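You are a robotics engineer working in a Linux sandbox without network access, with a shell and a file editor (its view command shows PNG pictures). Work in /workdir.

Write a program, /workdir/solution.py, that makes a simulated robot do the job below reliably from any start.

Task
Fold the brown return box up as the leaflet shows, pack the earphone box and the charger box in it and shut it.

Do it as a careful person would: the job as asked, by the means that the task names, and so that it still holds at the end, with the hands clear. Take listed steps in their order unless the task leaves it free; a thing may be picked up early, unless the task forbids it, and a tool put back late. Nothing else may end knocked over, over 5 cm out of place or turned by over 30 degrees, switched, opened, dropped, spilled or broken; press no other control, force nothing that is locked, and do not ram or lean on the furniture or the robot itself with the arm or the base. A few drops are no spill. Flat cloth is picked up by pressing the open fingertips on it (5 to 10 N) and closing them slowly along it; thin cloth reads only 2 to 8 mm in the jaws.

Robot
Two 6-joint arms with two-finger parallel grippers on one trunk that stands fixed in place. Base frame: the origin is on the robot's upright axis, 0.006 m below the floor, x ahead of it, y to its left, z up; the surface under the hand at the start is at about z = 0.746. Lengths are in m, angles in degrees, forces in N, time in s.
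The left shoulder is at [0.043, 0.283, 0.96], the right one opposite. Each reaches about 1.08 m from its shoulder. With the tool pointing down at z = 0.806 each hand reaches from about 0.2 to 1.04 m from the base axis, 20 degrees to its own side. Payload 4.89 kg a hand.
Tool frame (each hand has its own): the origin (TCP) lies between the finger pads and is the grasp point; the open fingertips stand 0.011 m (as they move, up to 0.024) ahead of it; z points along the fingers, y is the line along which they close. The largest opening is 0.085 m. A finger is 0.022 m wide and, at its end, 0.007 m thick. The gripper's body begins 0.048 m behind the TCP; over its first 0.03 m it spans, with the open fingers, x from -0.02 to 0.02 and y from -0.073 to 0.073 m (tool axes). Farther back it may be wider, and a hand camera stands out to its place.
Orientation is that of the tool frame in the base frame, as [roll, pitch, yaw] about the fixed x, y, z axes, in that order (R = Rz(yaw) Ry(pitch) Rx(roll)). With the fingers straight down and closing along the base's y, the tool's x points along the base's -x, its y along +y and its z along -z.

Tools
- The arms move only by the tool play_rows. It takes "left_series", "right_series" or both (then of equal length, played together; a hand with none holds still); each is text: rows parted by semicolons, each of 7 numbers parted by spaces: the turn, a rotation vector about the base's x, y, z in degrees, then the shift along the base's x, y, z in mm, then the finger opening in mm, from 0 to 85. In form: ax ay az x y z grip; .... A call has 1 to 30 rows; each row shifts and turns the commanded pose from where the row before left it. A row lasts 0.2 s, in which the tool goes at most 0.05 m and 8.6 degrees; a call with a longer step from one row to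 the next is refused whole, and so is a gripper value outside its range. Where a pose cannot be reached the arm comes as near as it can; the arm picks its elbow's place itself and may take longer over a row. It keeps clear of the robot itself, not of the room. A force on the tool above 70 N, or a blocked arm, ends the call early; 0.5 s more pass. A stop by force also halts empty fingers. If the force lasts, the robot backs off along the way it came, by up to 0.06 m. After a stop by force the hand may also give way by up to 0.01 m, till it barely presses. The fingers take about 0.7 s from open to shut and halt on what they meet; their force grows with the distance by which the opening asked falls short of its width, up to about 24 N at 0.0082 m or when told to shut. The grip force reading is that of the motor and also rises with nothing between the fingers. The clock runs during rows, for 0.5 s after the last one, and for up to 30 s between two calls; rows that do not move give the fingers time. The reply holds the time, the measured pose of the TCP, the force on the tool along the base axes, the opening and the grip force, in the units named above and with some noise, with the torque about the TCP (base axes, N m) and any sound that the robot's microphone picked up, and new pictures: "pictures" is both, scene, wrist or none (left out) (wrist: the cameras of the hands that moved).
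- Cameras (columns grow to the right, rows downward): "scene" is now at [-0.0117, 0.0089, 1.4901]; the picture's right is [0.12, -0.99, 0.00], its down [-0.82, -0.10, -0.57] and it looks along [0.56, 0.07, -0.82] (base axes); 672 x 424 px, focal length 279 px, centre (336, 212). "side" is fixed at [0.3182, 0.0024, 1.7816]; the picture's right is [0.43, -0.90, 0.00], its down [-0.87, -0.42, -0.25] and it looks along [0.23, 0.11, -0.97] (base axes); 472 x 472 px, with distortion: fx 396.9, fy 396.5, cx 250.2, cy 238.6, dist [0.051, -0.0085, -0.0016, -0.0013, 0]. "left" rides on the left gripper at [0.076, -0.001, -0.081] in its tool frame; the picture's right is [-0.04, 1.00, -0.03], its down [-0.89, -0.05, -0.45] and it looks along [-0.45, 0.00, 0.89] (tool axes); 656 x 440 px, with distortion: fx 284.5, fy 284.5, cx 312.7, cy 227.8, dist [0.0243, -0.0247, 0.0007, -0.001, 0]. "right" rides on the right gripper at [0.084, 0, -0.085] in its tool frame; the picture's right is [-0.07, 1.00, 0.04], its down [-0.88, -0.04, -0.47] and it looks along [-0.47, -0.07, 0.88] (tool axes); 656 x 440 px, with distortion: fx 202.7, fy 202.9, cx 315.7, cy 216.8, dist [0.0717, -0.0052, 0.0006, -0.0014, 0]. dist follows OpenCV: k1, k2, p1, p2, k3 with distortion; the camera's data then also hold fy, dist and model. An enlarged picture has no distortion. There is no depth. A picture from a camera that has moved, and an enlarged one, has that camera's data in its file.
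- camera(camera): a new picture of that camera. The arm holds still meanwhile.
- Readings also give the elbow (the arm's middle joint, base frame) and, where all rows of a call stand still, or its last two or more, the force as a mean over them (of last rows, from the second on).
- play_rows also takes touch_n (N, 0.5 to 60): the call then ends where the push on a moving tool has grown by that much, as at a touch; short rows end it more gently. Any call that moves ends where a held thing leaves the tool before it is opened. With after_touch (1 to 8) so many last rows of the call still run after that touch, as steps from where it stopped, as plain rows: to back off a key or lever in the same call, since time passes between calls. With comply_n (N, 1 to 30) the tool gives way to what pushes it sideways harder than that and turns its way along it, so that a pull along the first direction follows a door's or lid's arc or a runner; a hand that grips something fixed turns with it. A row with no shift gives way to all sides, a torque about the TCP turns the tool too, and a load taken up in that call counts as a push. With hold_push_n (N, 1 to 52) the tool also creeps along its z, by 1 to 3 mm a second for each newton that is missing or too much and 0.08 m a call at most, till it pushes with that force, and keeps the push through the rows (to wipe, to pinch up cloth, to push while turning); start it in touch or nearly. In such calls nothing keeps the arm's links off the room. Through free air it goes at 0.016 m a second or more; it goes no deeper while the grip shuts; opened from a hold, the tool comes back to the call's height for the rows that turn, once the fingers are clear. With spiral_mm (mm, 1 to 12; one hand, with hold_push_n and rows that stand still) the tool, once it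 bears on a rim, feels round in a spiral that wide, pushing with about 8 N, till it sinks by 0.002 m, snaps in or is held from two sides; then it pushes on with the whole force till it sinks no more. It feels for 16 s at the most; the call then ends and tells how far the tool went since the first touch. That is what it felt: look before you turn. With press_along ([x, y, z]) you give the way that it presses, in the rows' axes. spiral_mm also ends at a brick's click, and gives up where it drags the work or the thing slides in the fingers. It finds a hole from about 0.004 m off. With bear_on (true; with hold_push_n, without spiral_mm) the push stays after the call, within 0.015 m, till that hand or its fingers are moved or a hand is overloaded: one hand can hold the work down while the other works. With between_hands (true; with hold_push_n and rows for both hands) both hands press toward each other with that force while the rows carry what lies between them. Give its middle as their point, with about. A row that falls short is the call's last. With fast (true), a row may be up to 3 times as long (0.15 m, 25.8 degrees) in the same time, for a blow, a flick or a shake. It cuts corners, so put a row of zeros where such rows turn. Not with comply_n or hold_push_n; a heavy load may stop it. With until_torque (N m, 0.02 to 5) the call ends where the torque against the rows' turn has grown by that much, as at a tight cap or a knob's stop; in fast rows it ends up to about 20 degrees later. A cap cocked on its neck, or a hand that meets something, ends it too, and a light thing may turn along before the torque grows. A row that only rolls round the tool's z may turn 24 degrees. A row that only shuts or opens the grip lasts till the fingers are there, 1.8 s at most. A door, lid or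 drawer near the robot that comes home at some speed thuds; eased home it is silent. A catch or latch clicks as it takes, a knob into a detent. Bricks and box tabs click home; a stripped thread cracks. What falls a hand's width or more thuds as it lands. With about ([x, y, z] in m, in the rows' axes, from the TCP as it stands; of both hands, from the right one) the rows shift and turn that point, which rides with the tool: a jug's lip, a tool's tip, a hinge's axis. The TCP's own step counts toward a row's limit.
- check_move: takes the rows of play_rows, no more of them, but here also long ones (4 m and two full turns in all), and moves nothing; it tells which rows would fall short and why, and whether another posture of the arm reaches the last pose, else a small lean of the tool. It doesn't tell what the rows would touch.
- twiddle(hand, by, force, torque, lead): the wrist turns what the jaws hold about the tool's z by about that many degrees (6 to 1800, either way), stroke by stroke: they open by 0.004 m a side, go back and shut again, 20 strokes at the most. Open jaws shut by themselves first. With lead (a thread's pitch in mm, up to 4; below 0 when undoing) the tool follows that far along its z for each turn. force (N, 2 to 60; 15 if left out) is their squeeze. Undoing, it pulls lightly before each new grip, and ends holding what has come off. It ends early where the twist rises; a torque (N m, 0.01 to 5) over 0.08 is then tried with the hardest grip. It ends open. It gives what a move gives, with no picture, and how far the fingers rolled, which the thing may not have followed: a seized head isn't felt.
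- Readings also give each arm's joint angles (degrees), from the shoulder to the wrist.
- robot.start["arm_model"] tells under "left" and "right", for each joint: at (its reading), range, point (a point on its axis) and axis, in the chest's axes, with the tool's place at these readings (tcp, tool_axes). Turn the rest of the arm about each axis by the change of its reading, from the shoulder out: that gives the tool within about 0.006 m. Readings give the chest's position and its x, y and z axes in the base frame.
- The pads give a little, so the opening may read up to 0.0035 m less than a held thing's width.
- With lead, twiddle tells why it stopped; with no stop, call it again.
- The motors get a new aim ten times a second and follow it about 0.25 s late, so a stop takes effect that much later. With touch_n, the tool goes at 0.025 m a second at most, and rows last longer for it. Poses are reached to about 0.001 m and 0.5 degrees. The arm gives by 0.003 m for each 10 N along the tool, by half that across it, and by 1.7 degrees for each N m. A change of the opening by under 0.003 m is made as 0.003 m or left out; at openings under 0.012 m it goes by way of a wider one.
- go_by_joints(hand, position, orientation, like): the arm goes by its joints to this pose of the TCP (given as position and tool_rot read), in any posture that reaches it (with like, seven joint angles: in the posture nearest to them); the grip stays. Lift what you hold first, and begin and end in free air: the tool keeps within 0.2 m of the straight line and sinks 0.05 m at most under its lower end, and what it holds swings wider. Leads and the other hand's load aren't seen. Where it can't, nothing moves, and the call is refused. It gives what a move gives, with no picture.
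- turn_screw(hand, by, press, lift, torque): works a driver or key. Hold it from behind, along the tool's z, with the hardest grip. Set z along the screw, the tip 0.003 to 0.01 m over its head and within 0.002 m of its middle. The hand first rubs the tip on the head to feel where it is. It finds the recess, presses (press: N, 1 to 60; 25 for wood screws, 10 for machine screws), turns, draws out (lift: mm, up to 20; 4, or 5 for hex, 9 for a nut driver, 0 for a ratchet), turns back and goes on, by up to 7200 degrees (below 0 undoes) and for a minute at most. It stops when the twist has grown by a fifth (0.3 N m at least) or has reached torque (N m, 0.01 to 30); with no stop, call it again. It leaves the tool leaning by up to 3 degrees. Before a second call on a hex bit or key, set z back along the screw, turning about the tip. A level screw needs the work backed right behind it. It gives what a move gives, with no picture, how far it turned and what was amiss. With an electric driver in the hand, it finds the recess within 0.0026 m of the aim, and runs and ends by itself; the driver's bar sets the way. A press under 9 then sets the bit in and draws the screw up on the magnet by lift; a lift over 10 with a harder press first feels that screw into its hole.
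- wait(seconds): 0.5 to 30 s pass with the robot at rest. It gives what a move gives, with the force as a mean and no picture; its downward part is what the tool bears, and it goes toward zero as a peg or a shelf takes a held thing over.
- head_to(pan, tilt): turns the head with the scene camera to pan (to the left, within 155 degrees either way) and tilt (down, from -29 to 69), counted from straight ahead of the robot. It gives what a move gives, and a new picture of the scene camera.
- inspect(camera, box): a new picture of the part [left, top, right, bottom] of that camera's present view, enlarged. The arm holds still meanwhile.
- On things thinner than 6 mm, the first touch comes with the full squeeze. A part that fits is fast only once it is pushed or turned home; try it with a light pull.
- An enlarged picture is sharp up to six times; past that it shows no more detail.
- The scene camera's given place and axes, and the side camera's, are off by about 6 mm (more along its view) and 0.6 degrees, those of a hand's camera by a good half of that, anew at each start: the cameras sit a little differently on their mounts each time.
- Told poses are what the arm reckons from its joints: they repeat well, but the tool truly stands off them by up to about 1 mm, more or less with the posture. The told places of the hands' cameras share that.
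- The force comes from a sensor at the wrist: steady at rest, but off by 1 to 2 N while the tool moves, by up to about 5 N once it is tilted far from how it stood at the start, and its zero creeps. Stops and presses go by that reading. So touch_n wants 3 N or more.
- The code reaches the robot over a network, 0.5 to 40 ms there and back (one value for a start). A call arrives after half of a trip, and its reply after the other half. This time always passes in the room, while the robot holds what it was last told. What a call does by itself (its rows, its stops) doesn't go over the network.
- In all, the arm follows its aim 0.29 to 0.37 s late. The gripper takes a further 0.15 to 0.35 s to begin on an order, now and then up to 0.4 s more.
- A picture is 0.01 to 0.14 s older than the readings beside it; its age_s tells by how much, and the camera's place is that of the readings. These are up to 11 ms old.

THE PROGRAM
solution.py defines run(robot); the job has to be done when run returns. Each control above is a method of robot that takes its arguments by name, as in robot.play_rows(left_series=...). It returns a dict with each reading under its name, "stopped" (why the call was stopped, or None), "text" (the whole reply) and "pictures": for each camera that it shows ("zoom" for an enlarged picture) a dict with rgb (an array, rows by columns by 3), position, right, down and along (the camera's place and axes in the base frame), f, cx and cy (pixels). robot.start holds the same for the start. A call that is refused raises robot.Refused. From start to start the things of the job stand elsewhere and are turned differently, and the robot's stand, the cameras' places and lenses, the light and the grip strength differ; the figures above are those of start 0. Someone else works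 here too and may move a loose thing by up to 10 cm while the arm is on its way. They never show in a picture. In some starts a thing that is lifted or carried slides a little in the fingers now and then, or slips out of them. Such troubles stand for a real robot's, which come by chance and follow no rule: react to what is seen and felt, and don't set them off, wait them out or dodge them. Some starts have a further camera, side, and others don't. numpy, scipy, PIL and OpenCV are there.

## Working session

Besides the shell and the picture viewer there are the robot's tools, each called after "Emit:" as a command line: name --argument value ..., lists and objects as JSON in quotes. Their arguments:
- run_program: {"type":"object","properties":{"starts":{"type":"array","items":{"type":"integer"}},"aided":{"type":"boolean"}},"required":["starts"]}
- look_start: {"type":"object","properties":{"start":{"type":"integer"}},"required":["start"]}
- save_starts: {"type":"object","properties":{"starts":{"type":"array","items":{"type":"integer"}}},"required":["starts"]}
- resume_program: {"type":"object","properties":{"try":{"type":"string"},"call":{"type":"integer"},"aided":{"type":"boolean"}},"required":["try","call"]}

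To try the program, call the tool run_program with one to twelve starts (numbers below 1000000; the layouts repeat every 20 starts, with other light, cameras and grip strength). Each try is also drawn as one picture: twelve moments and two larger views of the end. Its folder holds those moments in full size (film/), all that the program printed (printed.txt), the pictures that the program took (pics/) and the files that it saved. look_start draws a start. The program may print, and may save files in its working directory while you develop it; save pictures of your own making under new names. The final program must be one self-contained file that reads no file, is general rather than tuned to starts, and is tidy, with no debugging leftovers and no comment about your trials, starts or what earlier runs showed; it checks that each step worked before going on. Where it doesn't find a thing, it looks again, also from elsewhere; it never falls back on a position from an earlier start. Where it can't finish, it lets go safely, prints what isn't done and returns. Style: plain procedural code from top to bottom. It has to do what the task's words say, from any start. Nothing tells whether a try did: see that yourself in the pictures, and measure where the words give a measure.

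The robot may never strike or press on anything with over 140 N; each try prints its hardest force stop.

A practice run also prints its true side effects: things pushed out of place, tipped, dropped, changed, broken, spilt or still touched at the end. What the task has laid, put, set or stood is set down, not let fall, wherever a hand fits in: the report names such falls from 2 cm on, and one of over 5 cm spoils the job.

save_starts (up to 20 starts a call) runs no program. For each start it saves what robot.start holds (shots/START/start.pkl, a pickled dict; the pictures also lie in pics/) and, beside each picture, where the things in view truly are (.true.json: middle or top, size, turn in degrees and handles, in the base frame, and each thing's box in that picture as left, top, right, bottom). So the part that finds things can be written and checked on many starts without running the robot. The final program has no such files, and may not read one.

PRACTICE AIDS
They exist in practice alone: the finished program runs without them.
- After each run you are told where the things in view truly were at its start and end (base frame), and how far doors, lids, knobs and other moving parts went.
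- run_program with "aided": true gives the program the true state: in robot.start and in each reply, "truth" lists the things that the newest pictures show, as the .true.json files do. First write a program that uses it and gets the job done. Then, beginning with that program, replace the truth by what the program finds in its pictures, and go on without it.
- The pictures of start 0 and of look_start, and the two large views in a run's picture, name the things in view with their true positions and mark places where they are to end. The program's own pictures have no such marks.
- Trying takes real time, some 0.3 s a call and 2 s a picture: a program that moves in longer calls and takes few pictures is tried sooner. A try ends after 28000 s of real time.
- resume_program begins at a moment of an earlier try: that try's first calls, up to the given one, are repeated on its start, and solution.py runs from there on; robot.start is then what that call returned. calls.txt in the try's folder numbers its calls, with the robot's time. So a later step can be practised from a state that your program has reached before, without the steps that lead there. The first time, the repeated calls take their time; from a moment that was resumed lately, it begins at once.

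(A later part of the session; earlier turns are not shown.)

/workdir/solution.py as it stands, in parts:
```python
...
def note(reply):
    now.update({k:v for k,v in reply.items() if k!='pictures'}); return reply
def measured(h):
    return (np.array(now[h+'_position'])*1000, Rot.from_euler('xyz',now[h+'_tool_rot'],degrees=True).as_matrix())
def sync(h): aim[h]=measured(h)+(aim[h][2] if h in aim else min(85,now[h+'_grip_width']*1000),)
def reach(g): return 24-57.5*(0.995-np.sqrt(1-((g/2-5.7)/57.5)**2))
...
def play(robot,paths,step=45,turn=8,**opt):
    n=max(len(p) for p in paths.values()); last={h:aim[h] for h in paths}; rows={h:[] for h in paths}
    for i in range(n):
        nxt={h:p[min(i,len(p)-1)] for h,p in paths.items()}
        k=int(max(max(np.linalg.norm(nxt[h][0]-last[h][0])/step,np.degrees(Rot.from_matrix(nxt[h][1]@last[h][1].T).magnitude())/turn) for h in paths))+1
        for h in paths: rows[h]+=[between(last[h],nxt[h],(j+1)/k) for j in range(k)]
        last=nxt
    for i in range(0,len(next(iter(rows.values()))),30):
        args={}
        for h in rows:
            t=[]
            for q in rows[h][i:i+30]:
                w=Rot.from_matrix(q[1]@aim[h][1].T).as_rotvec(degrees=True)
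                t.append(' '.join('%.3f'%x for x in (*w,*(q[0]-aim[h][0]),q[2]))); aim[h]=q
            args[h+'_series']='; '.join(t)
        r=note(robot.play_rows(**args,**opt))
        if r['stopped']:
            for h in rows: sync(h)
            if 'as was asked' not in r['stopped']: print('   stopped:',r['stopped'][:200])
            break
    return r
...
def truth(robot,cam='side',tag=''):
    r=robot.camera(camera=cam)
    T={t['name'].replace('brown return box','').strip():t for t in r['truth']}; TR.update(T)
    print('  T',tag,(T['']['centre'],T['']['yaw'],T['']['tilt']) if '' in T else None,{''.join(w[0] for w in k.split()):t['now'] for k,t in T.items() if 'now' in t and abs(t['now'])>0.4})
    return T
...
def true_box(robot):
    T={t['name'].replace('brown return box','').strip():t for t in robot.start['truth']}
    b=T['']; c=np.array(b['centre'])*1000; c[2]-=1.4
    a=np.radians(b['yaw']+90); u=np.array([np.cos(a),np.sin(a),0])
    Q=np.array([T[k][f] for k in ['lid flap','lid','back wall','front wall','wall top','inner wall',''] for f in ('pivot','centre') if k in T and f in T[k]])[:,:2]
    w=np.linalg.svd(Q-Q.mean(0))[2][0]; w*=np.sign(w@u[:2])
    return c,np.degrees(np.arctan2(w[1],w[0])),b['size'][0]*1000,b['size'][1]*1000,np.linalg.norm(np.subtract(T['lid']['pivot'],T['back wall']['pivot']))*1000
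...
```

```bash
cd /workdir
cat > dev/motion.py <<'E'
import cv2
import numpy as np
from scipy.optimize import least_squares
from scipy.spatial.transform import Rotation

HANDS = ("left", "right")
SIDE = {"left": 1, "right": -1}
OTHER = {"left": "right", "right": "left"}
UP = np.array([0.0, 0.0, 1.0])
CARD = 2.6

now = {}
aim = {}
box = {}


class Trouble(Exception):
    pass


def turn(axis, degrees):
    return Rotation.from_rotvec(np.multiply(axis, degrees, dtype=float), degrees=True).as_matrix()


def cos(degrees):
    return np.cos(np.radians(degrees))


def sin(degrees):
    return np.sin(np.radians(degrees))


def note(reply):
    now.update(reply)
    return reply


def measured(hand):
    rotation = Rotation.from_euler("xyz", now[hand + "_tool_rot"], degrees=True).as_matrix()
    return np.array(now[hand + "_position"]) * 1000, rotation


def sync(hand):
    aim[hand] = measured(hand) + (aim[hand][2],)


def tip_ahead(grip):
    return 24 - 57.5 * (0.995 - np.sqrt(1 - ((grip / 2 - 5.7) / 57.5) ** 2))


def between(a, b, share):
    swing = Rotation.from_matrix(b[1] @ a[1].T).as_rotvec(degrees=True)
    return a[0] + (b[0] - a[0]) * share, turn(swing, share) @ a[1], a[2] + (b[2] - a[2]) * share


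def play(robot, paths, step=30, swing=7, loaded=False, **options):
    if not loaded:
        for hand in paths:
            sync(hand)
    last = {hand: aim[hand] for hand in paths}
    rows = []
    for i in range(max(len(path) for path in paths.values())):
        goal = {hand: path[min(i, len(path) - 1)] for hand, path in paths.items()}
        count = 1 + int(max(max(np.linalg.norm(goal[h][0] - last[h][0]) / step,
                                np.degrees(Rotation.from_matrix(goal[h][1] @ last[h][1].T).magnitude()) / swing)
                            for h in paths))
        rows += [{h: between(last[h], goal[h], (k + 1) / count) for h in paths} for k in range(count)]
        last = goal
    for first in range(0, len(rows), 30):
        series = {}
        for hand in paths:
            lines = []
            for row in rows[first:first + 30]:
                place, rotation, grip = row[hand]
                swung = Rotation.from_matrix(rotation @ aim[hand][1].T).as_rotvec(degrees=True)
                lines.append(" ".join("%.3f" % x for x in (*swung, *(place - aim[hand][0]), grip)))
                aim[hand] = row[hand]
            series[hand + "_series"] = "; ".join(lines)
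        note(robot.play_rows(**series, **options))
        if now["stopped"]:
            for hand in paths:
                sync(hand)
            break
    return now["stopped"]


def to_base(point):
    return box["origin"] + box["axes"] @ np.asarray(point, float)


def pose(point, yaw=0, lean=(0, 0), grip=0):
    rotation = box["axes"] @ turn((-lean[1], lean[0], 0), 1) @ turn(UP, yaw) @ np.diag([-1.0, 1.0, -1.0])
    return to_base(point) - rotation[:, 2] * tip_ahead(grip), rotation, grip


def tip(hand):
    place, rotation = measured(hand)
    return box["axes"].T @ (place + rotation[:, 2] * tip_ahead(aim[hand][2]) - box["origin"])


def force(hand):
    return box["axes"].T @ np.array(now[hand + "_force"])


def shifted(start, shift):
    return start[0] + box["axes"] @ np.asarray(shift, float), start[1], start[2]


def at_height(start, height):
    return shifted(start, (0, 0, height + box["origin"][2] - (start[0] + start[1][:, 2] * tip_ahead(start[2]))[2]))


def over(hand, goal, height=90):
    sync(hand)
    return [at_height(aim[hand], max(height, tip(hand)[2])), at_height(goal, height), goal]


def dwell(robot, hand, seconds):
    play(robot, {hand: [aim[hand]] * int(seconds * 5)}, loaded=True)


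def outward(hand):
    return -90 * SIDE[hand]


def park(robot, hand, yaw=0):
    play(robot, {hand: over(hand, pose((0, SIDE[hand] * 250, 140), yaw), 140)})
E
cat > dev/fold.py <<'E'


def hold(robot, hand, u, v, lean=None, push=25):
    lean = lean or (0, 26 * SIDE[hand])
    play(robot, {hand: over(hand, pose((u, v, 16), outward(hand), lean), 110)})
    play(robot, {hand: [pose((u, v, 0), outward(hand), lean)]}, step=2, touch_n=4)
    play(robot, {hand: [aim[hand]] * 6}, hold_push_n=push, bear_on=True, press_along=[0, 0, -1])


def lift_edge(robot, hand, hinge, out, length, squeeze=12, angle=68):
    yaw = outward(hand) if out[0] else 0
    place = lambda r, z: pose((hinge[0] + out[0] * r, hinge[1] + out[1] * r, z), yaw)
    play(robot, {hand: over(hand, place(length + 13, 6))})
    play(robot, {hand: [place(length + 13, -6)]}, step=1, touch_n=3)
    floor = tip(hand)[2] - 0.6
    radius = length - 1
    for _ in range(6):
        play(robot, {hand: [place(radius + 6, floor)] * 3}, step=3, loaded=True)
        missing = squeeze - force(hand)[:2] @ out
        if missing < 1.5:
            break
        radius -= min(3, missing / 3.2)
    show('squeeze %.1f floor %.1f' % (radius - length, floor), [hand])
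    arc = [place(radius * cos(a) + 6, floor + radius * sin(a)) for a in np.linspace(0, angle, 24)]
    play(robot, {hand: arc}, loaded=True)
    show('arc', [hand])
    play(robot, {hand: [place(radius * cos(angle) + 6, length + 12)]}, step=5, loaded=True)


def crease(robot, hand, hinge, out, length, angle, seconds, lean):
    yaw = outward(hand) if out[0] else 0
    place = lambda r, z: pose((hinge[0] + out[0] * r, hinge[1] + out[1] * r, z), yaw, lean)
    play(robot, {hand: [place(length + 18, length + 12), place(length + 18, 9)]}, step=20)
    radius = length - 12
    tilt = np.dot(lean, out)
    def behind(a):
        off = CARD / 2 + 6 * abs(sin(a + tilt))
        return place(radius * cos(a) + off * sin(a), CARD / 2 + radius * sin(a) - off * cos(a))
    play(robot, {hand: [behind(a) for a in np.linspace(30, angle, 16)]}, step=8)
    dwell(robot, hand, seconds)
    show('crease', [hand]); truth(robot)
    play(robot, {hand: [behind(a) for a in np.linspace(angle, 60, 10)] + [place(length + 10, length + 10)]}, step=10, loaded=True)


def fold_side(robot, hand):
    s = SIDE[hand]
    W, H = box["W"], box["H"]
    lift_edge(robot, hand, (0, s * W / 2), (0, s), H)
    truth(robot, 'lifted')
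    crease(robot, hand, (0, s * W / 2), (0, s), H, 138, 25, (0, 20 * s))
    truth(robot, 'side done')


def fold_ear(robot, hand, end, angle=150):
    s = SIDE[hand]
    hinge = np.array([end * (box["D"] / 2 - 3.3), s * (box["W"] / 2 + 6)])
    def behind(a, radius=42, z=24, clear=0):
        off = CARD / 2 + 11 * abs(cos(a)) + 6 * abs(sin(a)) + clear
        spot = hinge + radius * np.array([end * cos(a), -s * sin(a)]) + off * np.array([end * sin(a), s * cos(a)])
        return pose((*spot, z), outward(hand), (0, 12 * s))
    play(robot, {hand: over(hand, behind(0, clear=12), 80)})
    play(robot, {hand: [behind(a) for a in np.linspace(0, angle, 20)]}, step=10)
    dwell(robot, hand, 8)
    show('ear', [hand]); truth(robot)
    play(robot, {hand: [behind(angle - 15), behind(angle - 30), behind(angle - 45), behind(angle - 45, z=80)]}, step=10)
    truth(robot, 'ear done')


def roll_front(robot, hand):
    D, H = box["D"], box["H"]
    v = SIDE[hand] * 5
    lift_edge(robot, hand, (-D / 2 - H - 3.2, v), (-1, 0), H + 0.7, squeeze=9, angle=72)
    truth(robot, 'lifted')
    place = lambda u, z, lean, grip=0: pose((u - D / 2, v, z), outward(hand), (-lean, 0), grip)
    play(robot, {hand: [place(-2 * H - 20, H + 12, 30), place(-2 * H - 20, 9, 30)]}, step=20)
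    radius = H + 32
    play(robot, {hand: [place(-radius * cos(a) - 8, radius * sin(a), 30) for a in np.linspace(8, 100, 22)]}, step=8)
    show('wall up', [hand]); truth(robot); zoom(robot, (-D / 2, 0, 40), 130)
    def jaws(a):
        inner = np.array([3.2 + 38 * sin(a) - 4.5 * cos(a), H + CARD / 2 + 38 * cos(a) + 2 * sin(a)])
        lean = np.interp(a, (45, 80, 120), (40, 26, 0))
        grip = (inner[0] + 2) / cos(lean)
        return place(inner[0] - grip / 2 * cos(lean), inner[1] - grip / 2 * sin(lean), lean, grip)
    a0 = 35
    for a1 in (60, 90, 120, 150, 175):
        play(robot, {hand: [jaws(a) for a in np.arange(a0 + 5, a1 + 1, 5)] + [jaws(a1)] * 3}, step=6, loaded=True); a0 = a1
        show('roll %d' % a1, [hand]); truth(robot)
        if a1 in (90, 150): zoom(robot, (-D / 2, 0, 40), 130)
    play(robot, {hand: [place(3.2, H - 36, 0, 0)] * 6}, loaded=True)
    show('pinch', [hand]); truth(robot)
    play(robot, {hand: [place(3.2, H - 36, 0, 30)] * 4 + [place(3.2, H + 30, 0, 30)]})
    truth(robot, 'front done')
E
cat > dev/dbg.py <<'E'


# ---- debugging only
import builtins, pickle
np.set_printoptions(suppress=True, precision=1, linewidth=200)
def print(*a):
    with open('log.txt', 'a') as f: builtins.print(*a, file=f)
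def show(tag, hs=HANDS):
    print(tag, 't=%.0f' % now['t'], *[f"| {h[0]} {tip(h)} err {box['axes'].T@(measured(h)[0]-aim[h][0])} F {force(h)} w {now[h+'_grip_width']*1000:.1f}" for h in hs])
TR = {}
def take_truth(r):
    T = {t['name'].replace('brown return box', '').strip(): t for t in r.get('truth', [])}; TR.update(T); return T
def truth(robot, tag='', cam='side'):
    T = take_truth(robot.camera(camera=cam))
    off = (box['axes'].T @ (np.array(T['']['centre']) * 1000 - box['origin']), round(T['']['yaw'] + 90 - float(np.degrees(np.arctan2(box['axes'][1, 0], box['axes'][0, 0]))), 1), T['']['tilt']) if '' in T else ()
    print('  T', tag, *off, ' '.join(sorted('%s=%.0f' % (''.join(w[0] for w in k.split()), t['now']) for k, t in T.items() if 'now' in t and abs(t['now']) > 0.5)))
    return T
def true_box(robot):
    T = take_truth(robot.start)
    b = T['']; c = np.array(b['centre']) * 1000; c[2] -= 1.4
    a = np.radians(b['yaw'] + 90); u = np.array([np.cos(a), np.sin(a), 0])
    Q = np.array([T[k][f] for k in ['lid flap', 'lid', 'back wall', 'front wall', 'wall top', 'inner wall', ''] for f in ('pivot', 'centre') if k in T and f in T[k]])[:, :2]
    w = np.linalg.svd(Q - Q.mean(0))[2][0]; w *= np.sign(w @ u[:2])
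    box.update(origin=c, axes=turn(UP, np.degrees(np.arctan2(w[1], w[0]))), W=b['size'][0] * 1000, D=b['size'][1] * 1000, H=np.linalg.norm(np.subtract(T['lid']['pivot'], T['back wall']['pivot'])) * 1000)
    print({k: np.round(v, 4).tolist() for k, v in box.items()})
def dproject(pic, P):
    d = np.asarray(P) / 1000 - pic['position']; z = d @ pic['along']
    return np.array([pic['f'] * (d @ pic['right']) / z + pic['cx'], pic['f'] * (d @ pic['down']) / z + pic['cy']])
CAMS = {}
def zoom(robot, p, rad, cam='scene'):
    if cam not in CAMS or cam in HANDS: CAMS[cam] = robot.camera(camera=cam)['pictures'][cam]
    pic = CAMS[cam]; P = to_base(p)
    q = dproject(pic, P); s = rad / 1000 * pic['f'] / np.linalg.norm(P / 1000 - pic['position']); h, w = pic['rgb'].shape[:2]
    return robot.inspect(camera=cam, box=[max(0, int(q[0] - s)), max(0, int(q[1] - s*.7)), min(w, int(q[0] + s)), min(h, int(q[1] + s*.7))])
_note = note
def note(r):
    if r.get('stopped') and 'as was asked' not in r['stopped']: print('   STOPPED', r['stopped'][:250])
    for l in r.get('text', '').split('\n'):
        if not l.startswith(('t:', 'left', 'right', 'chest', 'head', 'stopped')) and l.strip(): print('   TEXT', l[:250])
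    return _note(r)
def begin(robot):
    note(robot.start if 'left_position' in robot.start else robot.wait(seconds=0.5))
    for h in HANDS: aim[h] = measured(h) + (min(85, now[h + '_grip_width'] * 1000),)
E
cat > dev/t.py <<'E'
def run(robot):
    begin(robot); true_box(robot)
    W, D, H = box['W'], box['D'], box['H']
    park(robot, 'left')
    hold(robot, 'right', 0, -(W / 2 - 60)); show('hold')
    fold_side(robot, 'left')
    park(robot, 'right')
    hold(robot, 'left', 0, W / 2 - 60); show('hold')
    fold_side(robot, 'right')
    fold_ear(robot, 'right', -1); fold_ear(robot, 'right', 1)
    park(robot, 'right', 90); park(robot, 'left', -90)
    hold(robot, 'right', D / 2 - 40, -(W / 2 - 60)); show('hold')
    fold_ear(robot, 'left', 1); fold_ear(robot, 'left', -1)
    roll_front(robot, 'left')
    park(robot, 'left'); park(robot, 'right'); truth(robot, 'end'); zoom(robot, (0, 0, 20), 160)
E
cat > dev/mk.sh <<'E'
cd /workdir; cat dev/motion.py dev/fold.py dev/dbg.py dev/t.py > solution.py; python3 -m py_compile solution.py && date
E
cat > dev/sheet.py <<'E'
import sys,glob,cv2,numpy as np
# usage: sheet.py rundir [pattern] [first] [count] [cols]
a=sys.argv; fs=sorted(glob.glob(f'/workdir/runs/{a[1]}*/pics/*{a[2] if len(a)>2 else "zoom"}.png'))
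i=int(a[3]) if len(a)>3 else 0; fs=fs[i:][:int(a[4]) if len(a)>4 else 6]; c=int(a[5]) if len(a)>5 else 2
w=672 if c<=2 else 1500//c; I=[]
for f in fs:
    im=cv2.imread(f); im=cv2.resize(im,(int(im.shape[1]*424/im.shape[0]),424)); im=np.pad(im,((0,0),(0,max(0,672-im.shape[1])),(0,0)))[:,:672]
    im=cv2.resize(im,(w,w*424//672),interpolation=cv2.INTER_AREA); cv2.putText(im,f.split('/')[-3][4:]+' '+f.split('/')[-1][:3],(3,14),0,.5,(0,255,255)); I.append(im)
while len(I)%c: I.append(I[0]*0)
cv2.imwrite('/workdir/tmp/s.png',np.vstack([np.hstack(I[k:k+c]) for k in range(0,len(I),c)]))
E
sh dev/mk.sh
```

```text
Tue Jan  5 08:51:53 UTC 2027
```

Emit:
run_program --starts '[7]' --aided true

```text
start 7: the program ran to its end; ended at 273 s after 113 calls; force stops 1, the hardest at 75 N; side effects: none; picture: runs/011_start7/film.png
truly, at the start (base frame, m): brown return box middle [0.466, -0.011, 0.738], turned -86.0 degrees; earphone box middle [0.401, 0.253, 0.745], turned -80.0 degrees; brown return box inside top [0.468, -0.011, 0.739], turned -86.0 degrees; charger box middle [0.525, -0.25, 0.745], turned 172.0 degrees; brown return box left back ear middle [0.553, 0.101, 0.738], turned to 0.0 degrees (shut 90.0, open 0.0); brown return box left lid wing middle [0.647, 0.096, 0.738], turned to 0.0 degrees (shut 90.0, open 0.0); brown return box left side middle [0.459, 0.095, 0.738], turned to -0.0 degrees (shut 90.0, open 0.0); brown return box back wall middle [0.561, -0.005, 0.738], turned to -0.0 degrees (shut 90.0, open 0.0); brown return box lid middle [0.651, 0.001, 0.738], turned to 0.0 degrees (shut 90.0, open 0.0); brown return box left front ear middle [0.365, 0.089, 0.738], turned to -0.0 degrees (shut 90.0, open 0.0); brown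 return box right back ear middle [0.567, -0.111, 0.738], turned to 0.0 degrees (shut 90.0, open 0.0); brown return box right side middle [0.473, -0.117, 0.738], turned to -0.0 degrees (shut 90.0, open 0.0); brown return box lid flap middle [0.736, 0.007, 0.738], turned to 0.0 degrees (shut 90.0, open 0.0); leaflet middle [0.884, 0.293, 0.869], turned -77.0 degrees; brown return box right lid wing middle [0.66, -0.094, 0.738], turned to 0.0 degrees (shut 90.0, open 0.0); brown return box right front ear middle [0.379, -0.124, 0.738], turned to -0.0 degrees (shut 90.0, open 0.0)
truly, at the end (base frame, m): brown return box middle [0.499, 0.04, 0.738], turned -84.0 degrees; earphone box middle [0.401, 0.253, 0.745], turned -80.0 degrees; brown return box inside top [0.501, 0.04, 0.739], turned -84.0 degrees; charger box middle [0.525, -0.25, 0.745], turned 172.0 degrees; brown return box left side middle [0.49, 0.125, 0.763], turned to 79.9 degrees (shut 90.0, open 0.0); brown return box left front ear middle [0.397, 0.116, 0.763], turned to -1.2 degrees (shut 90.0, open 0.0); brown return box left back ear middle [0.584, 0.135, 0.762], turned to -1.2 degrees (shut 90.0, open 0.0); brown return box right side middle [0.509, -0.051, 0.761], turned to 64.9 degrees (shut 90.0, open 0.0); brown return box right front ear middle [0.415, -0.056, 0.763], turned to 11.5 degrees (shut 90.0, open 0.0); brown return box front wall middle [0.404, 0.03, 0.738], turned to 0.0 degrees (shut 90.0, open 0.0); brown return box wall top middle [0.376, 0.027, 0.738], turned to -0.0 degrees (shut 90.0, open 0.0); brown return box right back ear middle [0.603, -0.04, 0.761], turned to 1.3 degrees (shut 90.0, open 0.0); brown return box back wall middle [0.594, 0.05, 0.738], turned to -0.0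 degrees (shut 90.0, open 0.0); brown return box inner wall middle [0.348, 0.024, 0.738], turned to -0.0 degrees (shut 90.0, open 0.0); brown return box left lid wing middle [0.676, 0.155, 0.738], turned to 0.0 degrees (shut 90.0, open 0.0); brown return box lid middle [0.683, 0.06, 0.738], turned to 0.0 degrees (shut 90.0, open 0.0)
truly, parts that move: brown return box left back ear turns from 90 (shut) to 0 (open) degrees: 0 at the start, -2.2 to 0 on the way, -1.2 at the end; brown return box left lid wing turns from 90 (shut) to 0 (open) degrees: 0 at the start, 0 to 0 on the way, 0 at the end; brown return box left side turns from 90 (shut) to 0 (open) degrees: -0 at the start, -0 to 135.5 on the way, 79.9 at the end; brown return box back wall turns from 90 (shut) to 0 (open) degrees: -0 at the start, -0 to -0 on the way, -0 at the end; brown return box lid turns from 90 (shut) to 0 (open) degrees: 0 at the start, 0 to 0 on the way, 0 at the end; brown return box left front ear turns from 90 (shut) to 0 (open) degrees: -0 at the start, -2.2 to -0 on the way, -1.2 at the end; brown return box right back ear turns from 90 (shut) to 0 (open) degrees: 0 at the start, -3 to 1.4 on the way, 1.3 at the end; brown return box right side turns from 90 (shut) to 0 (open) degrees: -0 at the start, -0 to 136 on the way, 64.9 at the end
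```

```bash
cd /workdir; cat runs/011_start*/log.txt; python3 dev/sheet.py 011
```

```text
{'origin': [466.0, -11.0, 736.6], 'axes': [[0.9978, -0.0662, 0.0], [0.0662, 0.9978, 0.0], [0.0, 0.0, 1.0]], 'W': 161.0, 'D': 139.0, 'H': 51.1566}
hold t=10 | l [ -0.6 249.6 140.3] err [-0.6 -0.5  0.3] F [ 0.6 -0.1 -0.1] w 0.0 | r [  0.4 -20.8   6.6] err [ 0.2 -0.  -0.6] F [-5.  -1.6 23.9] w 0.0
squeeze -5.2 floor -0.6 t=20 | l [  1.6 136.3  -0.3] err [1.5 3.6 0.3] F [ 1.4 10.5  2.7] w 0.0
arc t=25 | l [  1.5 106.1  45.1] err [1.4 2.2 3.1] F [0.7 8.5 9.3] w 0.0
  T lifted [ 0.9 -2.1  1.4] 0.2 0 ls=30
crease t=61 | l [ 0.6 53.8 30.1] err [ 0.5 -0.1  0. ] F [-0.2  4.   2.5] w 0.0
  T  [ 1.9 -2.1  1.4] 0.2 0 lbe=-2 lfe=-2 ls=136
  T side done [ 1.9 -2.1  1.4] 0.2 0 lbe=-1 lfe=-1 ls=81
hold t=78 | l [ 0.6 20.1  7.1] err [ 0.1  0.2 -0.7] F [-4.8  2.9 25.4] w 0.0 | r [  -1.6 -247.5  130.8] err [-1.6  2.3 -9.2] F [ 0.5  0.3 -0.3] w 0.0
squeeze -2.1 floor -0.9 t=85 | r [   0.7 -139.2   -0.4] err [ 0.5 -3.3  0.5] F [  0.9 -10.6   1.9] w 0.0
arc t=90 | r [   0.3 -107.2   46.4] err [ 0.1 -2.1  1.8] F [ 0.3 -5.8  4.8] w 0.0
  T lifted [ 1.9 -2.1  1.4] 0.2 0 lbe=-1 lfe=-1 ls=81 rs=32
crease t=126 | r [  0.1 -54.7  31.3] err [-0.1 -0.8  1.2] F [ 0.1 -4.3  1.2] w 0.0
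  T  [ 2.9 -1.2  1.4] 0.2 0 lbe=-1 lfe=-1 ls=81 rbe=-3 rfe=-3 rs=136
  T side done [ 2.9 -1.2  1.4] 0.2 0 lbe=-1 lfe=-1 ls=81 rbe=-1 rfe=-1 rs=67
   STOPPED stopped in row 16 (right hand): the force on the tool passed its limit at 75 N (the readings are from after the stop); the commanded pose is now the measured one
   TEXT stops so far: 1, the hardest at 75 N
   TEXT stops so far: 1, the hardest at 75 N
   TEXT stops so far: 1, the hardest at 75 N
   TEXT stops so far: 1, the hardest at 75 N
ear t=148 | r [-36.7 -53.2  23.6] err [-0.1  0.4 -0.4] F [-0.2 -0.8 -0.3] w 0.0
  T  [41.6 38.3  1.4] -3.8 0 lbe=-1 lfe=-1 ls=80 rbe=-1 rfe=12 rs=84
   TEXT stops so far: 1, the hardest at 75 N
  T ear done [41.6 38.3  1.4] -4.8 0 lbe=-1 lfe=-1 ls=80 rbe=-1 rfe=12 rs=81
   TEXT stops so far: 1, the hardest at 75 N
   TEXT stops so far: 1, the hardest at 75 N
   TEXT stops so far: 1, the hardest at 75 N
   TEXT stops so far: 1, the hardest at 75 N
ear t=167 | r [ 35.9 -53.2  23.5] err [-0.8  0.4 -0.5] F [ 1.2 -0.8 -0.4] w 0.0
  T  [35.4 50.8  1.4] -0.8 0 lbe=-1 lfe=-1 ls=80 rbe=1 rfe=12 rs=81
   TEXT stops so far: 1, the hardest at 75 N
  T ear done [34.6 52.8  1.4] 1.2 0 lbe=-1 lfe=-1 ls=80 rbe=1 rfe=12 rs=81
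   TEXT stops so far: 1, the hardest at 75 N
   TEXT stops so far: 1, the hardest at 75 N
   TEXT stops so far: 1, the hardest at 75 N
   TEXT stops so far: 1, the hardest at 75 N
   TEXT stops so far: 1, the hardest at 75 N
hold t=182 | l [ -0.6 249.9 139.6] err [-0.7 -0.1 -0.4] F [ 0.2 -0.3 -0.1] w 0.0 | r [ 29.7 -21.6  17.5] err [ 0.2 -0.4 -0.3] F [-4.7 -3.7 22.8] w 0.0
   TEXT stops so far: 1, the hardest at 75 N
   TEXT stops so far: 1, the hardest at 75 N
   TEXT stops so far: 1, the hardest at 75 N
   TEXT stops so far: 1, the hardest at 75 N
ear t=199 | l [37.1 53.1 24.6] err [ 0.5 -0.5  0.6] F [0.7 0.1 0.2] w 0.0
  T  [34.7 54.8  1.4] 2.2 0 lbe=-1 lfe=-1 ls=80 rbe=1 rfe=12 rs=63
   TEXT stops so far: 1, the hardest at 75 N
  T ear done [34.7 54.8  1.4] 2.2 0 lbe=-1 lfe=-1 ls=80 rbe=1 rfe=12 rs=63
   TEXT stops so far: 1, the hardest at 75 N
   TEXT stops so far: 1, the hardest at 75 N
   TEXT stops so far: 1, the hardest at 75 N
   TEXT stops so far: 1, the hardest at 75 N
ear t=218 | l [-36.5  53.8  23.7] err [ 0.3  0.3 -0.3] F [-0.2 -0.2  0. ] w 0.0
  T  [35.7 54.8  1.4] 2.2 0 lbe=-1 lfe=-1 ls=80 rbe=1 rfe=12 rs=63
   TEXT stops so far: 1, the hardest at 75 N
  T ear done [35.7 54.8  1.4] 2.2 0 lbe=-1 lfe=-1 ls=80 rbe=1 rfe=12 rs=63
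   TEXT stops so far: 1, the hardest at 75 N
   TEXT stops so far: 1, the hardest at 75 N
   TEXT stops so far: 1, the hardest at 75 N
   TEXT stops so far: 1, the hardest at 75 N
   TEXT stops so far: 1, the hardest at 75 N
   TEXT stops so far: 1, the hardest at 75 N
   TEXT stops so far: 1, the hardest at 75 N
   TEXT stops so far: 1, the hardest at 75 N
squeeze -16.2 floor -0.7 t=234 | l [-168.6    4.8   -0.2] err [-1.  -0.1  0.5] F [-1.9  0.7  3.3] w 0.0
   TEXT stops so far: 1, the hardest at 75 N
arc t=239 | l [-140.6    4.6   32.8] err [ 0.1 -0.4 -0.4] F [-0.1 -0.1  0. ] w 0.0
   TEXT stops so far: 1, the hardest at 75 N
  T lifted [35.3 48.8  1.4] 2.2 0 lbe=-1 lfe=-1 ls=80 rbe=1 rfe=12 rs=60
   TEXT stops so far: 1, the hardest at 75 N
   TEXT stops so far: 1, the hardest at 75 N
wall up t=249 | l [-63.3   4.8  82.3] err [-0.2 -0.1  0.4] F [ 0.2 -0.   1.1] w 0.0
  T  [36.3 48.7  1.4] 2.2 0 lbe=-1 lfe=-1 ls=80 rbe=1 rfe=12 rs=60
   TEXT stops so far: 1, the hardest at 75 N
roll 60 t=252 | l [-54.1   5.2  61.9] err [-0.5  0.2  0.8] F [ 0.5 -0.4  1.1] w 42.0
  T  [36.3 48.7  1.4] 2.2 0 lbe=-1 lfe=-1 ls=80 rbe=1 rfe=12 rs=60
   TEXT stops so far: 1, the hardest at 75 N
roll 90 t=254 | l [-49.9   5.2  46.9] err [-0.1  0.2  0.1] F [ 0.6 -0.3  1.2] w 45.2
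  T  [36.4 49.7  1.4] 2.2 0 lbe=-1 lfe=-1 ls=80 rbe=1 rfe=12 rs=60
   TEXT stops so far: 1, the hardest at 75 N
roll 120 t=256 | l [-51.5   4.9  36.2] err [-0.2  0.   1. ] F [0.  0.1 0. ] w 42.0
  T  [36.4 49.7  1.4] 2.2 0 lbe=-1 lfe=-1 ls=80 rbe=1 rfe=12 rs=60
   TEXT stops so far: 1, the hardest at 75 N
roll 150 t=259 | l [-57.5   4.7  21. ] err [-0.1 -0.2  0.5] F [ 0.6 -0.2  0.3] w 28.1
  T  [36.4 49.7  1.4] 2.2 0 lbe=-1 lfe=-1 ls=80 rbe=1 rfe=12 rs=60
   TEXT stops so far: 1, the hardest at 75 N
roll 175 t=261 | l [-65.3   5.4  15.3] err [-0.4  0.5  0.5] F [ 0.6 -0.2  0.1] w 12.8
  T  [36.4 49.7  1.4] 2.2 0 lbe=-1 lfe=-1 ls=80 rbe=1 rfe=12 rs=60
   TEXT stops so far: 1, the hardest at 75 N
pinch t=263 | l [-66.7   5.4  15.8] err [-0.5  0.5  0.6] F [ 0.6  0.1 -0.3] w 0.0
  T  [36.4 49.7  1.4] 2.2 0 lbe=-1 lfe=-1 ls=80 rbe=1 rfe=12 rs=60
   TEXT stops so far: 1, the hardest at 75 N
  T front done [36.4 49.7  1.4] 2.2 0 lbe=-1 lfe=-1 ls=80 rbe=1 rfe=12 rs=60
   TEXT stops so far: 1, the hardest at 75 N
   TEXT stops so far: 1, the hardest at 75 N
  T end [36.3 48.7  1.4] 2.2 0 lbe=-1 lfe=-1 ls=80 rbe=1 rfe=12 rs=65
```

View /workdir/tmp/s.png

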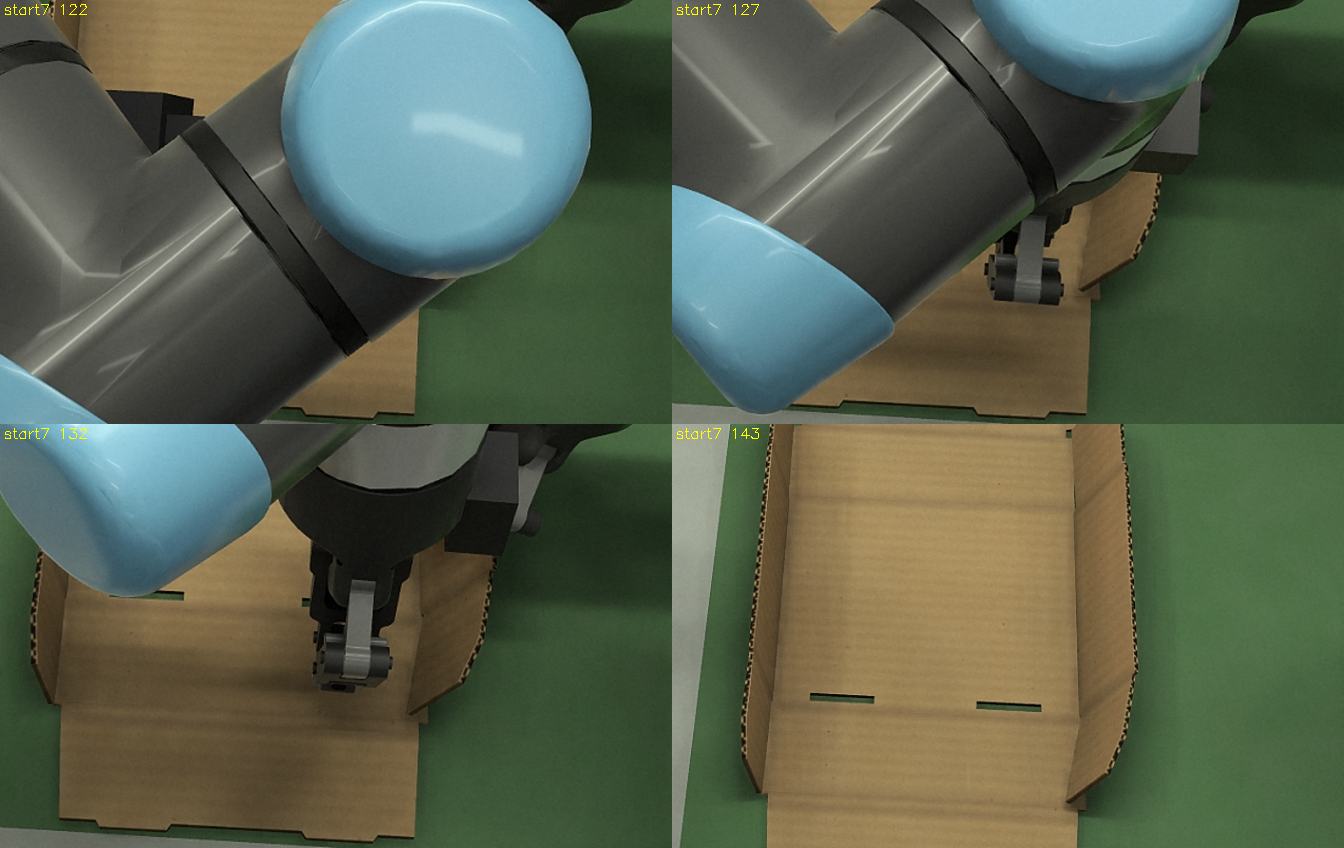

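```bash
cd /workdir; sed -i "s/'head', 'stopped')/'head', 'stop')/" dev/dbg.py; sed -n 20,52p runs/011_start7/calls.txt | tr '\n' ';'; ls runs/011_start7/pics/*side.png | head -12; python3 - <<'E'
import cv2,glob,numpy as np
fs=sorted(glob.glob('/workdir/runs/011_start7/pics/*side.png'))[2:8]
I=[cv2.resize(cv2.imread(f)[150:400,110:420],None,fx=1.6,fy=1.6,interpolation=cv2.INTER_CUBIC) for f in fs]
cv2.imwrite('/workdir/tmp/s.png',np.vstack([np.hstack(I[:3]),np.hstack(I[3:])]))
E
```

```text
20 61.2 s play_rows;21 61.2 s camera;22 64.8 s play_rows;23 64.8 s camera;24 69.4 s play_rows;25 73.8 s play_rows;26 75.7 s play_rows;27 77.5 s play_rows;28 79.7 s play_rows;29 82.1 s play_rows;30 83.7 s play_rows;31 84.9 s play_rows;32 90.3 s play_rows;33 91.7 s play_rows;34 91.7 s camera;35 93.5 s play_rows;36 98.1 s play_rows;37 104.7 s play_rows;38 111.3 s play_rows;39 117.9 s play_rows;40 124.5 s play_rows;41 126.0 s play_rows;42 126.0 s camera;43 129.7 s play_rows;44 129.7 s camera;45 133.6 s play_rows;46 138.6 s play_rows;47 145.2 s play_rows;48 147.8 s play_rows;49 147.8 s camera;50 150.6 s play_rows;51 150.6 s camera;52 153.2 s play_rows;runs/011_start7/pics/000_side.png
runs/011_start7/pics/017_side.png
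runs/011_start7/pics/030_side.png
runs/011_start7/pics/033_side.png
runs/011_start7/pics/048_side.png
runs/011_start7/pics/061_side.png
runs/011_start7/pics/063_side.png
runs/011_start7/pics/070_side.png
runs/011_start7/pics/072_side.png
runs/011_start7/pics/079_side.png
runs/011_start7/pics/081_side.png
runs/011_start7/pics/093_side.png
```

View /workdir/tmp/s.png

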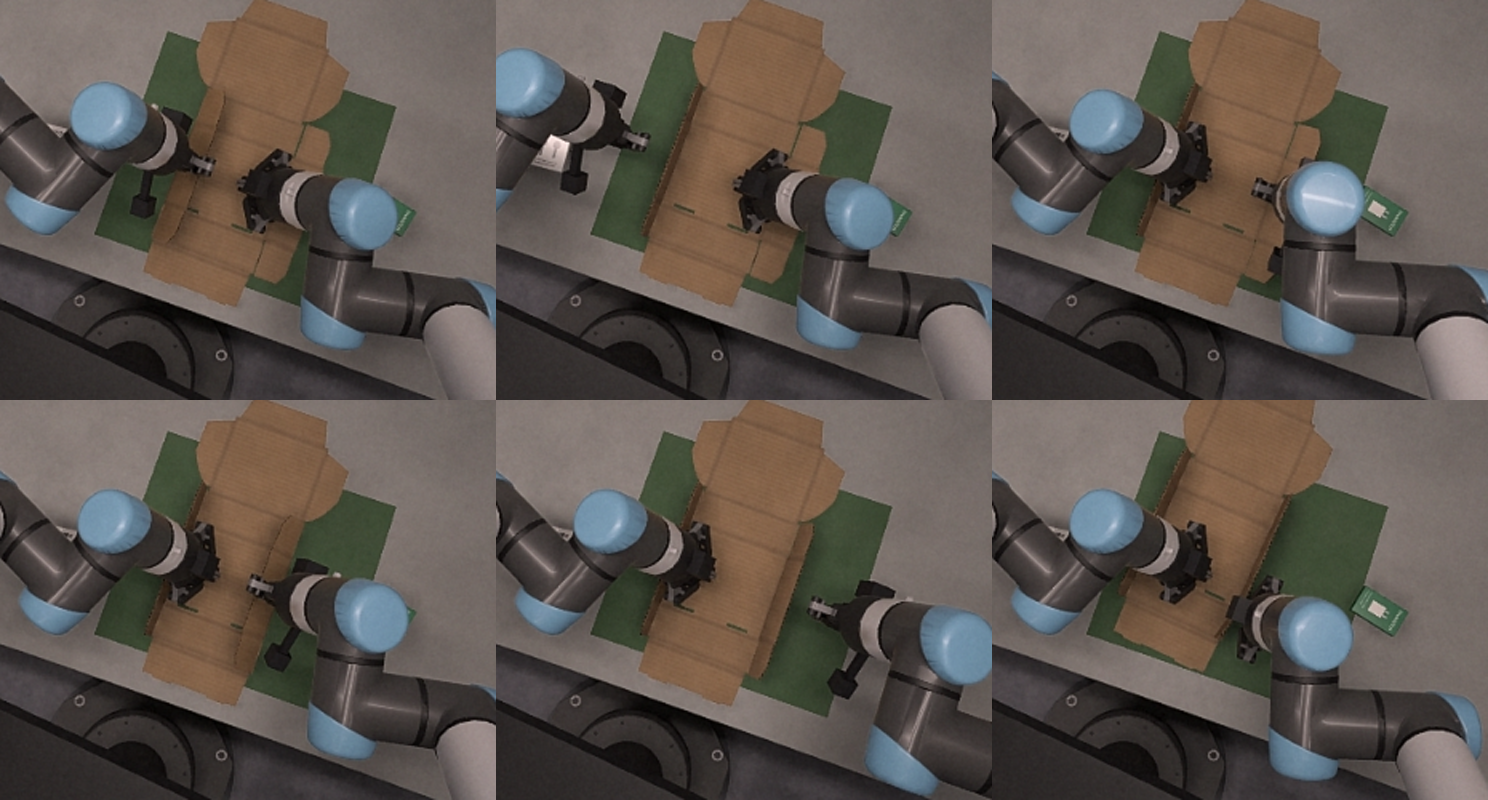

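```bash
cd /workdir; cp dev/t.py dev/t_front.py; cat > dev/t.py <<'E'
def run(robot):
    begin(robot); true_box(robot)
    W, D, H = box['W'], box['D'], box['H']
    park(robot, 'left')
    hold(robot, 'right', 0, -(W / 2 - 60))
    hand='left'; lift_edge(robot, hand, (0, W / 2), (0, 1), H)
    place = lambda r, z: pose((0, W/2 + r, z), 0, (0,20))
    play(robot, {hand: [place(H + 18, H + 12), place(H + 18, 9)]}, step=20)
    def behind(a):
        off = CARD / 2 + 6 * abs(sin(a + 20))
        return place((H-12) * cos(a) + off * sin(a), CARD / 2 + (H-12) * sin(a) - off * cos(a))
    a0=30
    for a,n,sec in ((130,1,0),(130,1,0),(130,1,0),(130,4,0),(130,1,20),(100,1,0),(142,1,0),(100,1,0),(150,1,3),(100,1,0)):
        for i in range(n):
            play(robot, {hand: [behind(x) for x in np.linspace(a0, a, 8)]+[behind(a)]*(2+5*sec)}, step=12); a0=60
            if a>135: show('peak',[hand]); truth(robot)
            play(robot, {hand: [behind(x) for x in np.linspace(a, 60, 10)]}, step=12, loaded=True)
        truth(robot,str((a,n,sec)))
E
sh dev/mk.sh
```

```text
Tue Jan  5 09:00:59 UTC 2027
```

Emit:
run_program --starts '[4]' --aided true

```text
start 4: the program crashed; ended at 0 s after 0 calls; force stops 0; side effects: none; picture: runs/012_start4/film.png
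truly, at the start (base frame, m): brown return box middle [0.575, 0.032, 0.748], turned -81.0 degrees; earphone box middle [0.455, 0.371, 0.755], turned -97.0 degrees; brown return box inside top [0.576, 0.032, 0.749], turned -81.0 degrees; charger box middle [0.57, -0.204, 0.756], turned -42.0 degrees; brown return box right side middle [0.594, -0.087, 0.748], turned to 0.0 degrees (shut 90.0, open 0.0); brown return box right front ear middle [0.497, -0.103, 0.748], turned to -0.0 degrees (shut 90.0, open 0.0); brown return box right back ear middle [0.688, -0.071, 0.748], turned to 0.0 degrees (shut 90.0, open 0.0); brown return box left side middle [0.555, 0.15, 0.748], turned to 0.0 degrees (shut 90.0, open 0.0); brown return box left front ear middle [0.457, 0.134, 0.748], turned to -0.0 degrees (shut 90.0, open 0.0); brown return box left back ear middle [0.649, 0.166, 0.748], turned to 0.0 degrees (shut 90.0, open 0.0); brown return box front wall middle [0.48, 0.016, 0.748], turned to -0.0 degrees (shut 90.0, open 0.0); brown return box wall top middle [0.452, 0.011, 0.748], turned to -0.0 degrees (shut 90.0, open 0.0); brown return box inner wall middle [0.424, 0.007, 0.748], turned to -0.0 degrees (shut 90.0, open 0.0); brown return box right lid wing middle [0.779, -0.045, 0.748], turned to 0.0 degrees (shut 90.0, open 0.0); brown return box back wall middle [0.669, 0.047, 0.748], turned to -0.0 degrees (shut 90.0, open 0.0); brown return box left lid wing middle [0.743, 0.171, 0.748], turned to 0.0 degrees (shut 90.0, open 0.0)
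truly, at the end (base frame, m): brown return box middle [0.575, 0.032, 0.748], turned -81.0 degrees; earphone box middle [0.455, 0.371, 0.755], turned -97.0 degrees; brown return box inside top [0.576, 0.032, 0.749], turned -81.0 degrees; charger box middle [0.57, -0.204, 0.756], turned -42.0 degrees; brown return box right side middle [0.594, -0.087, 0.748], turned to 0.0 degrees (shut 90.0, open 0.0); brown return box right front ear middle [0.497, -0.103, 0.748], turned to -0.0 degrees (shut 90.0, open 0.0); brown return box right back ear middle [0.688, -0.071, 0.748], turned to 0.0 degrees (shut 90.0, open 0.0); brown return box left side middle [0.555, 0.15, 0.748], turned to 0.0 degrees (shut 90.0, open 0.0); brown return box left front ear middle [0.457, 0.134, 0.748], turned to -0.0 degrees (shut 90.0, open 0.0); brown return box left back ear middle [0.649, 0.166, 0.748], turned to 0.0 degrees (shut 90.0, open 0.0); brown return box front wall middle [0.48, 0.016, 0.748], turned to -0.0 degrees (shut 90.0, open 0.0); brown return box wall top middle [0.452, 0.011, 0.748], turned to -0.0 degrees (shut 90.0, open 0.0); brown return box inner wall middle [0.424, 0.007, 0.748], turned to -0.0 degrees (shut 90.0, open 0.0); brown return box right lid wing middle [0.779, -0.045, 0.748], turned to 0.0 degrees (shut 90.0, open 0.0); brown return box back wall middle [0.669, 0.047, 0.748], turned to -0.0 degrees (shut 90.0, open 0.0); brown return box left lid wing middle [0.743, 0.171, 0.748], turned to 0.0 degrees (shut 90.0, open 0.0)
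truly, parts that move: brown return box right side turns from 90 (shut) to 0 (open) degrees: 0 at the start, 0 to 0 on the way, 0 at the end; brown return box right front ear turns from 90 (shut) to 0 (open) degrees: -0 at the start, -0 to -0 on the way, -0 at the end; brown return box right back ear turns from 90 (shut) to 0 (open) degrees: 0 at the start, 0 to 0 on the way, 0 at the end; brown return box left side turns from 90 (shut) to 0 (open) degrees: 0 at the start, 0 to 0 on the way, 0 at the end; brown return box left front ear turns from 90 (shut) to 0 (open) degrees: -0 at the start, -0 to -0 on the way, -0 at the end; brown return box left back ear turns from 90 (shut) to 0 (open) degrees: 0 at the start, 0 to 0 on the way, 0 at the end; brown return box front wall turns from 90 (shut) to 0 (open) degrees: -0 at the start, -0 to -0 on the way, -0 at the end; brown return box wall top turns from 90 (shut) to 0 (open) degrees: -0 at the start, -0 to -0 on the way, -0 at the end
Traceback (most recent call last):
  File "solution.py", line 264, in run
    begin(robot); true_box(robot)
                  ~~~~~~~~^^^^^^^
  File "solution.py", line 243, in true_box
    box.update(origin=c, axes=turn(UP, np.degrees(np.arctan2(w[1], w[0]))), W=b['size'][0] * 1000, D=b['size'][1] * 1000, H=np.linalg.norm(np.subtract(T['lid']['pivot'], T['back wall']['pivot'])) * 1000)
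                                                                                                                                                       ~^^^^^^^
KeyError: 'lid'
```

```bash
cd /workdir; cat runs/012_start*/log.txt
```

```text
cat: 'runs/012_start*/log.txt': No such file or directory
```

```bash
cd /workdir; python3 - <<'E'
s=open('/workdir/dev/dbg.py').read()
s=s.replace("H=np.linalg.norm(np.subtract(T['lid']['pivot'], T['back wall']['pivot'])) * 1000)","H=np.mean([np.linalg.norm(np.subtract(T[k]['pivot'], T[k]['centre'])) for k in ('back wall', 'front wall', 'left side', 'right side') if k in T]) * 2000)")
open('/workdir/dev/dbg.py','w').write(s)
E
sh dev/mk.sh
```

```text
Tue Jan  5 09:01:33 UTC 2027
```

Emit:
run_program --starts '[4]' --aided true

```text
start 4: the program ran to its end; ended at 122 s after 54 calls; force stops 0; side effects: return box is still touched; picture: runs/013_start4/film.png
truly, at the start (base frame, m): brown return box middle [0.575, 0.032, 0.748], turned -81.0 degrees; earphone box middle [0.455, 0.371, 0.755], turned -97.0 degrees; brown return box inside top [0.576, 0.032, 0.749], turned -81.0 degrees; charger box middle [0.57, -0.204, 0.756], turned -42.0 degrees; brown return box right side middle [0.594, -0.087, 0.748], turned to 0.0 degrees (shut 90.0, open 0.0); brown return box right front ear middle [0.497, -0.103, 0.748], turned to -0.0 degrees (shut 90.0, open 0.0); brown return box right back ear middle [0.688, -0.071, 0.748], turned to 0.0 degrees (shut 90.0, open 0.0); brown return box left side middle [0.555, 0.15, 0.748], turned to 0.0 degrees (shut 90.0, open 0.0); brown return box left front ear middle [0.457, 0.134, 0.748], turned to -0.0 degrees (shut 90.0, open 0.0); brown return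 box left back ear middle [0.649, 0.166, 0.748], turned to 0.0 degrees (shut 90.0, open 0.0); brown return box front wall middle [0.48, 0.016, 0.748], turned to -0.0 degrees (shut 90.0, open 0.0); brown return box wall top middle [0.452, 0.011, 0.748], turned to -0.0 degrees (shut 90.0, open 0.0); brown return box inner wall middle [0.424, 0.007, 0.748], turned to -0.0 degrees (shut 90.0, open 0.0); brown return box right lid wing middle [0.779, -0.045, 0.748], turned to 0.0 degrees (shut 90.0, open 0.0); brown return box back wall middle [0.669, 0.047, 0.748], turned to -0.0 degrees (shut 90.0, open 0.0); brown return box left lid wing middle [0.743, 0.171, 0.748], turned to 0.0 degrees (shut 90.0, open 0.0)
truly, at the end (base frame, m): brown return box middle [0.576, 0.031, 0.748], turned -81.0 degrees; earphone box middle [0.455, 0.371, 0.755], turned -97.0 degrees; brown return box inside top [0.578, 0.032, 0.749], turned -81.0 degrees; charger box middle [0.57, -0.204, 0.756], turned -42.0 degrees; brown return box left side middle [0.56, 0.126, 0.773], turned to 87.1 degrees (shut 90.0, open 0.0); brown return box right side middle [0.596, -0.087, 0.748], turned to 0.0 degrees (shut 90.0, open 0.0); brown return box left back ear middle [0.651, 0.151, 0.773], turned to -20.3 degrees (shut 90.0, open 0.0); brown return box left front ear middle [0.463, 0.121, 0.772], turned to -20.3 degrees (shut 90.0, open 0.0); brown return box back wall middle [0.67, 0.047, 0.748], turned to 0.0 degrees (shut 90.0, open 0.0); brown return box front wall middle [0.482, 0.016, 0.748], turned to -0.0 degrees (shut 90.0, open 0.0); brown return box right back ear middle [0.69, -0.072, 0.748], turned to 0.0 degrees (shut 90.0, open 0.0); brown return box right front ear middle [0.498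, -0.103, 0.748], turned to -0.0 degrees (shut 90.0, open 0.0); brown return box wall top middle [0.454, 0.011, 0.748], turned to -0.0 degrees (shut 90.0, open 0.0); brown return box inner wall middle [0.426, 0.007, 0.748], turned to -0.0 degrees (shut 90.0, open 0.0); brown return box lid middle [0.76, 0.062, 0.748], turned to -0.0 degrees (shut 90.0, open 0.0); brown return box left lid wing middle [0.745, 0.17, 0.748], turned to -0.0 degrees (shut 90.0, open 0.0)
truly, parts that move: brown return box right side turns from 90 (shut) to 0 (open) degrees: 0 at the start, 0 to 0 on the way, 0 at the end; brown return box right front ear turns from 90 (shut) to 0 (open) degrees: -0 at the start, -0 to -0 on the way, -0 at the end; brown return box right back ear turns from 90 (shut) to 0 (open) degrees: 0 at the start, 0 to 0 on the way, 0 at the end; brown return box left side turns from 90 (shut) to 0 (open) degrees: 0 at the start, 0 to 151.3 on the way, 87.1 at the end; brown return box left front ear turns from 90 (shut) to 0 (open) degrees: -0 at the start, -46.2 to -0 on the way, -20.3 at the end; brown return box left back ear turns from 90 (shut) to 0 (open) degrees: 0 at the start, -46.1 to 0 on the way, -20.3 at the end; brown return box front wall turns from 90 (shut) to 0 (open) degrees: -0 at the start, -0 to -0 on the way, -0 at the end; brown return box wall top turns from 90 (shut) to 0 (open) degrees: -0 at the start, -0 to -0 on the way, -0 at the end
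```

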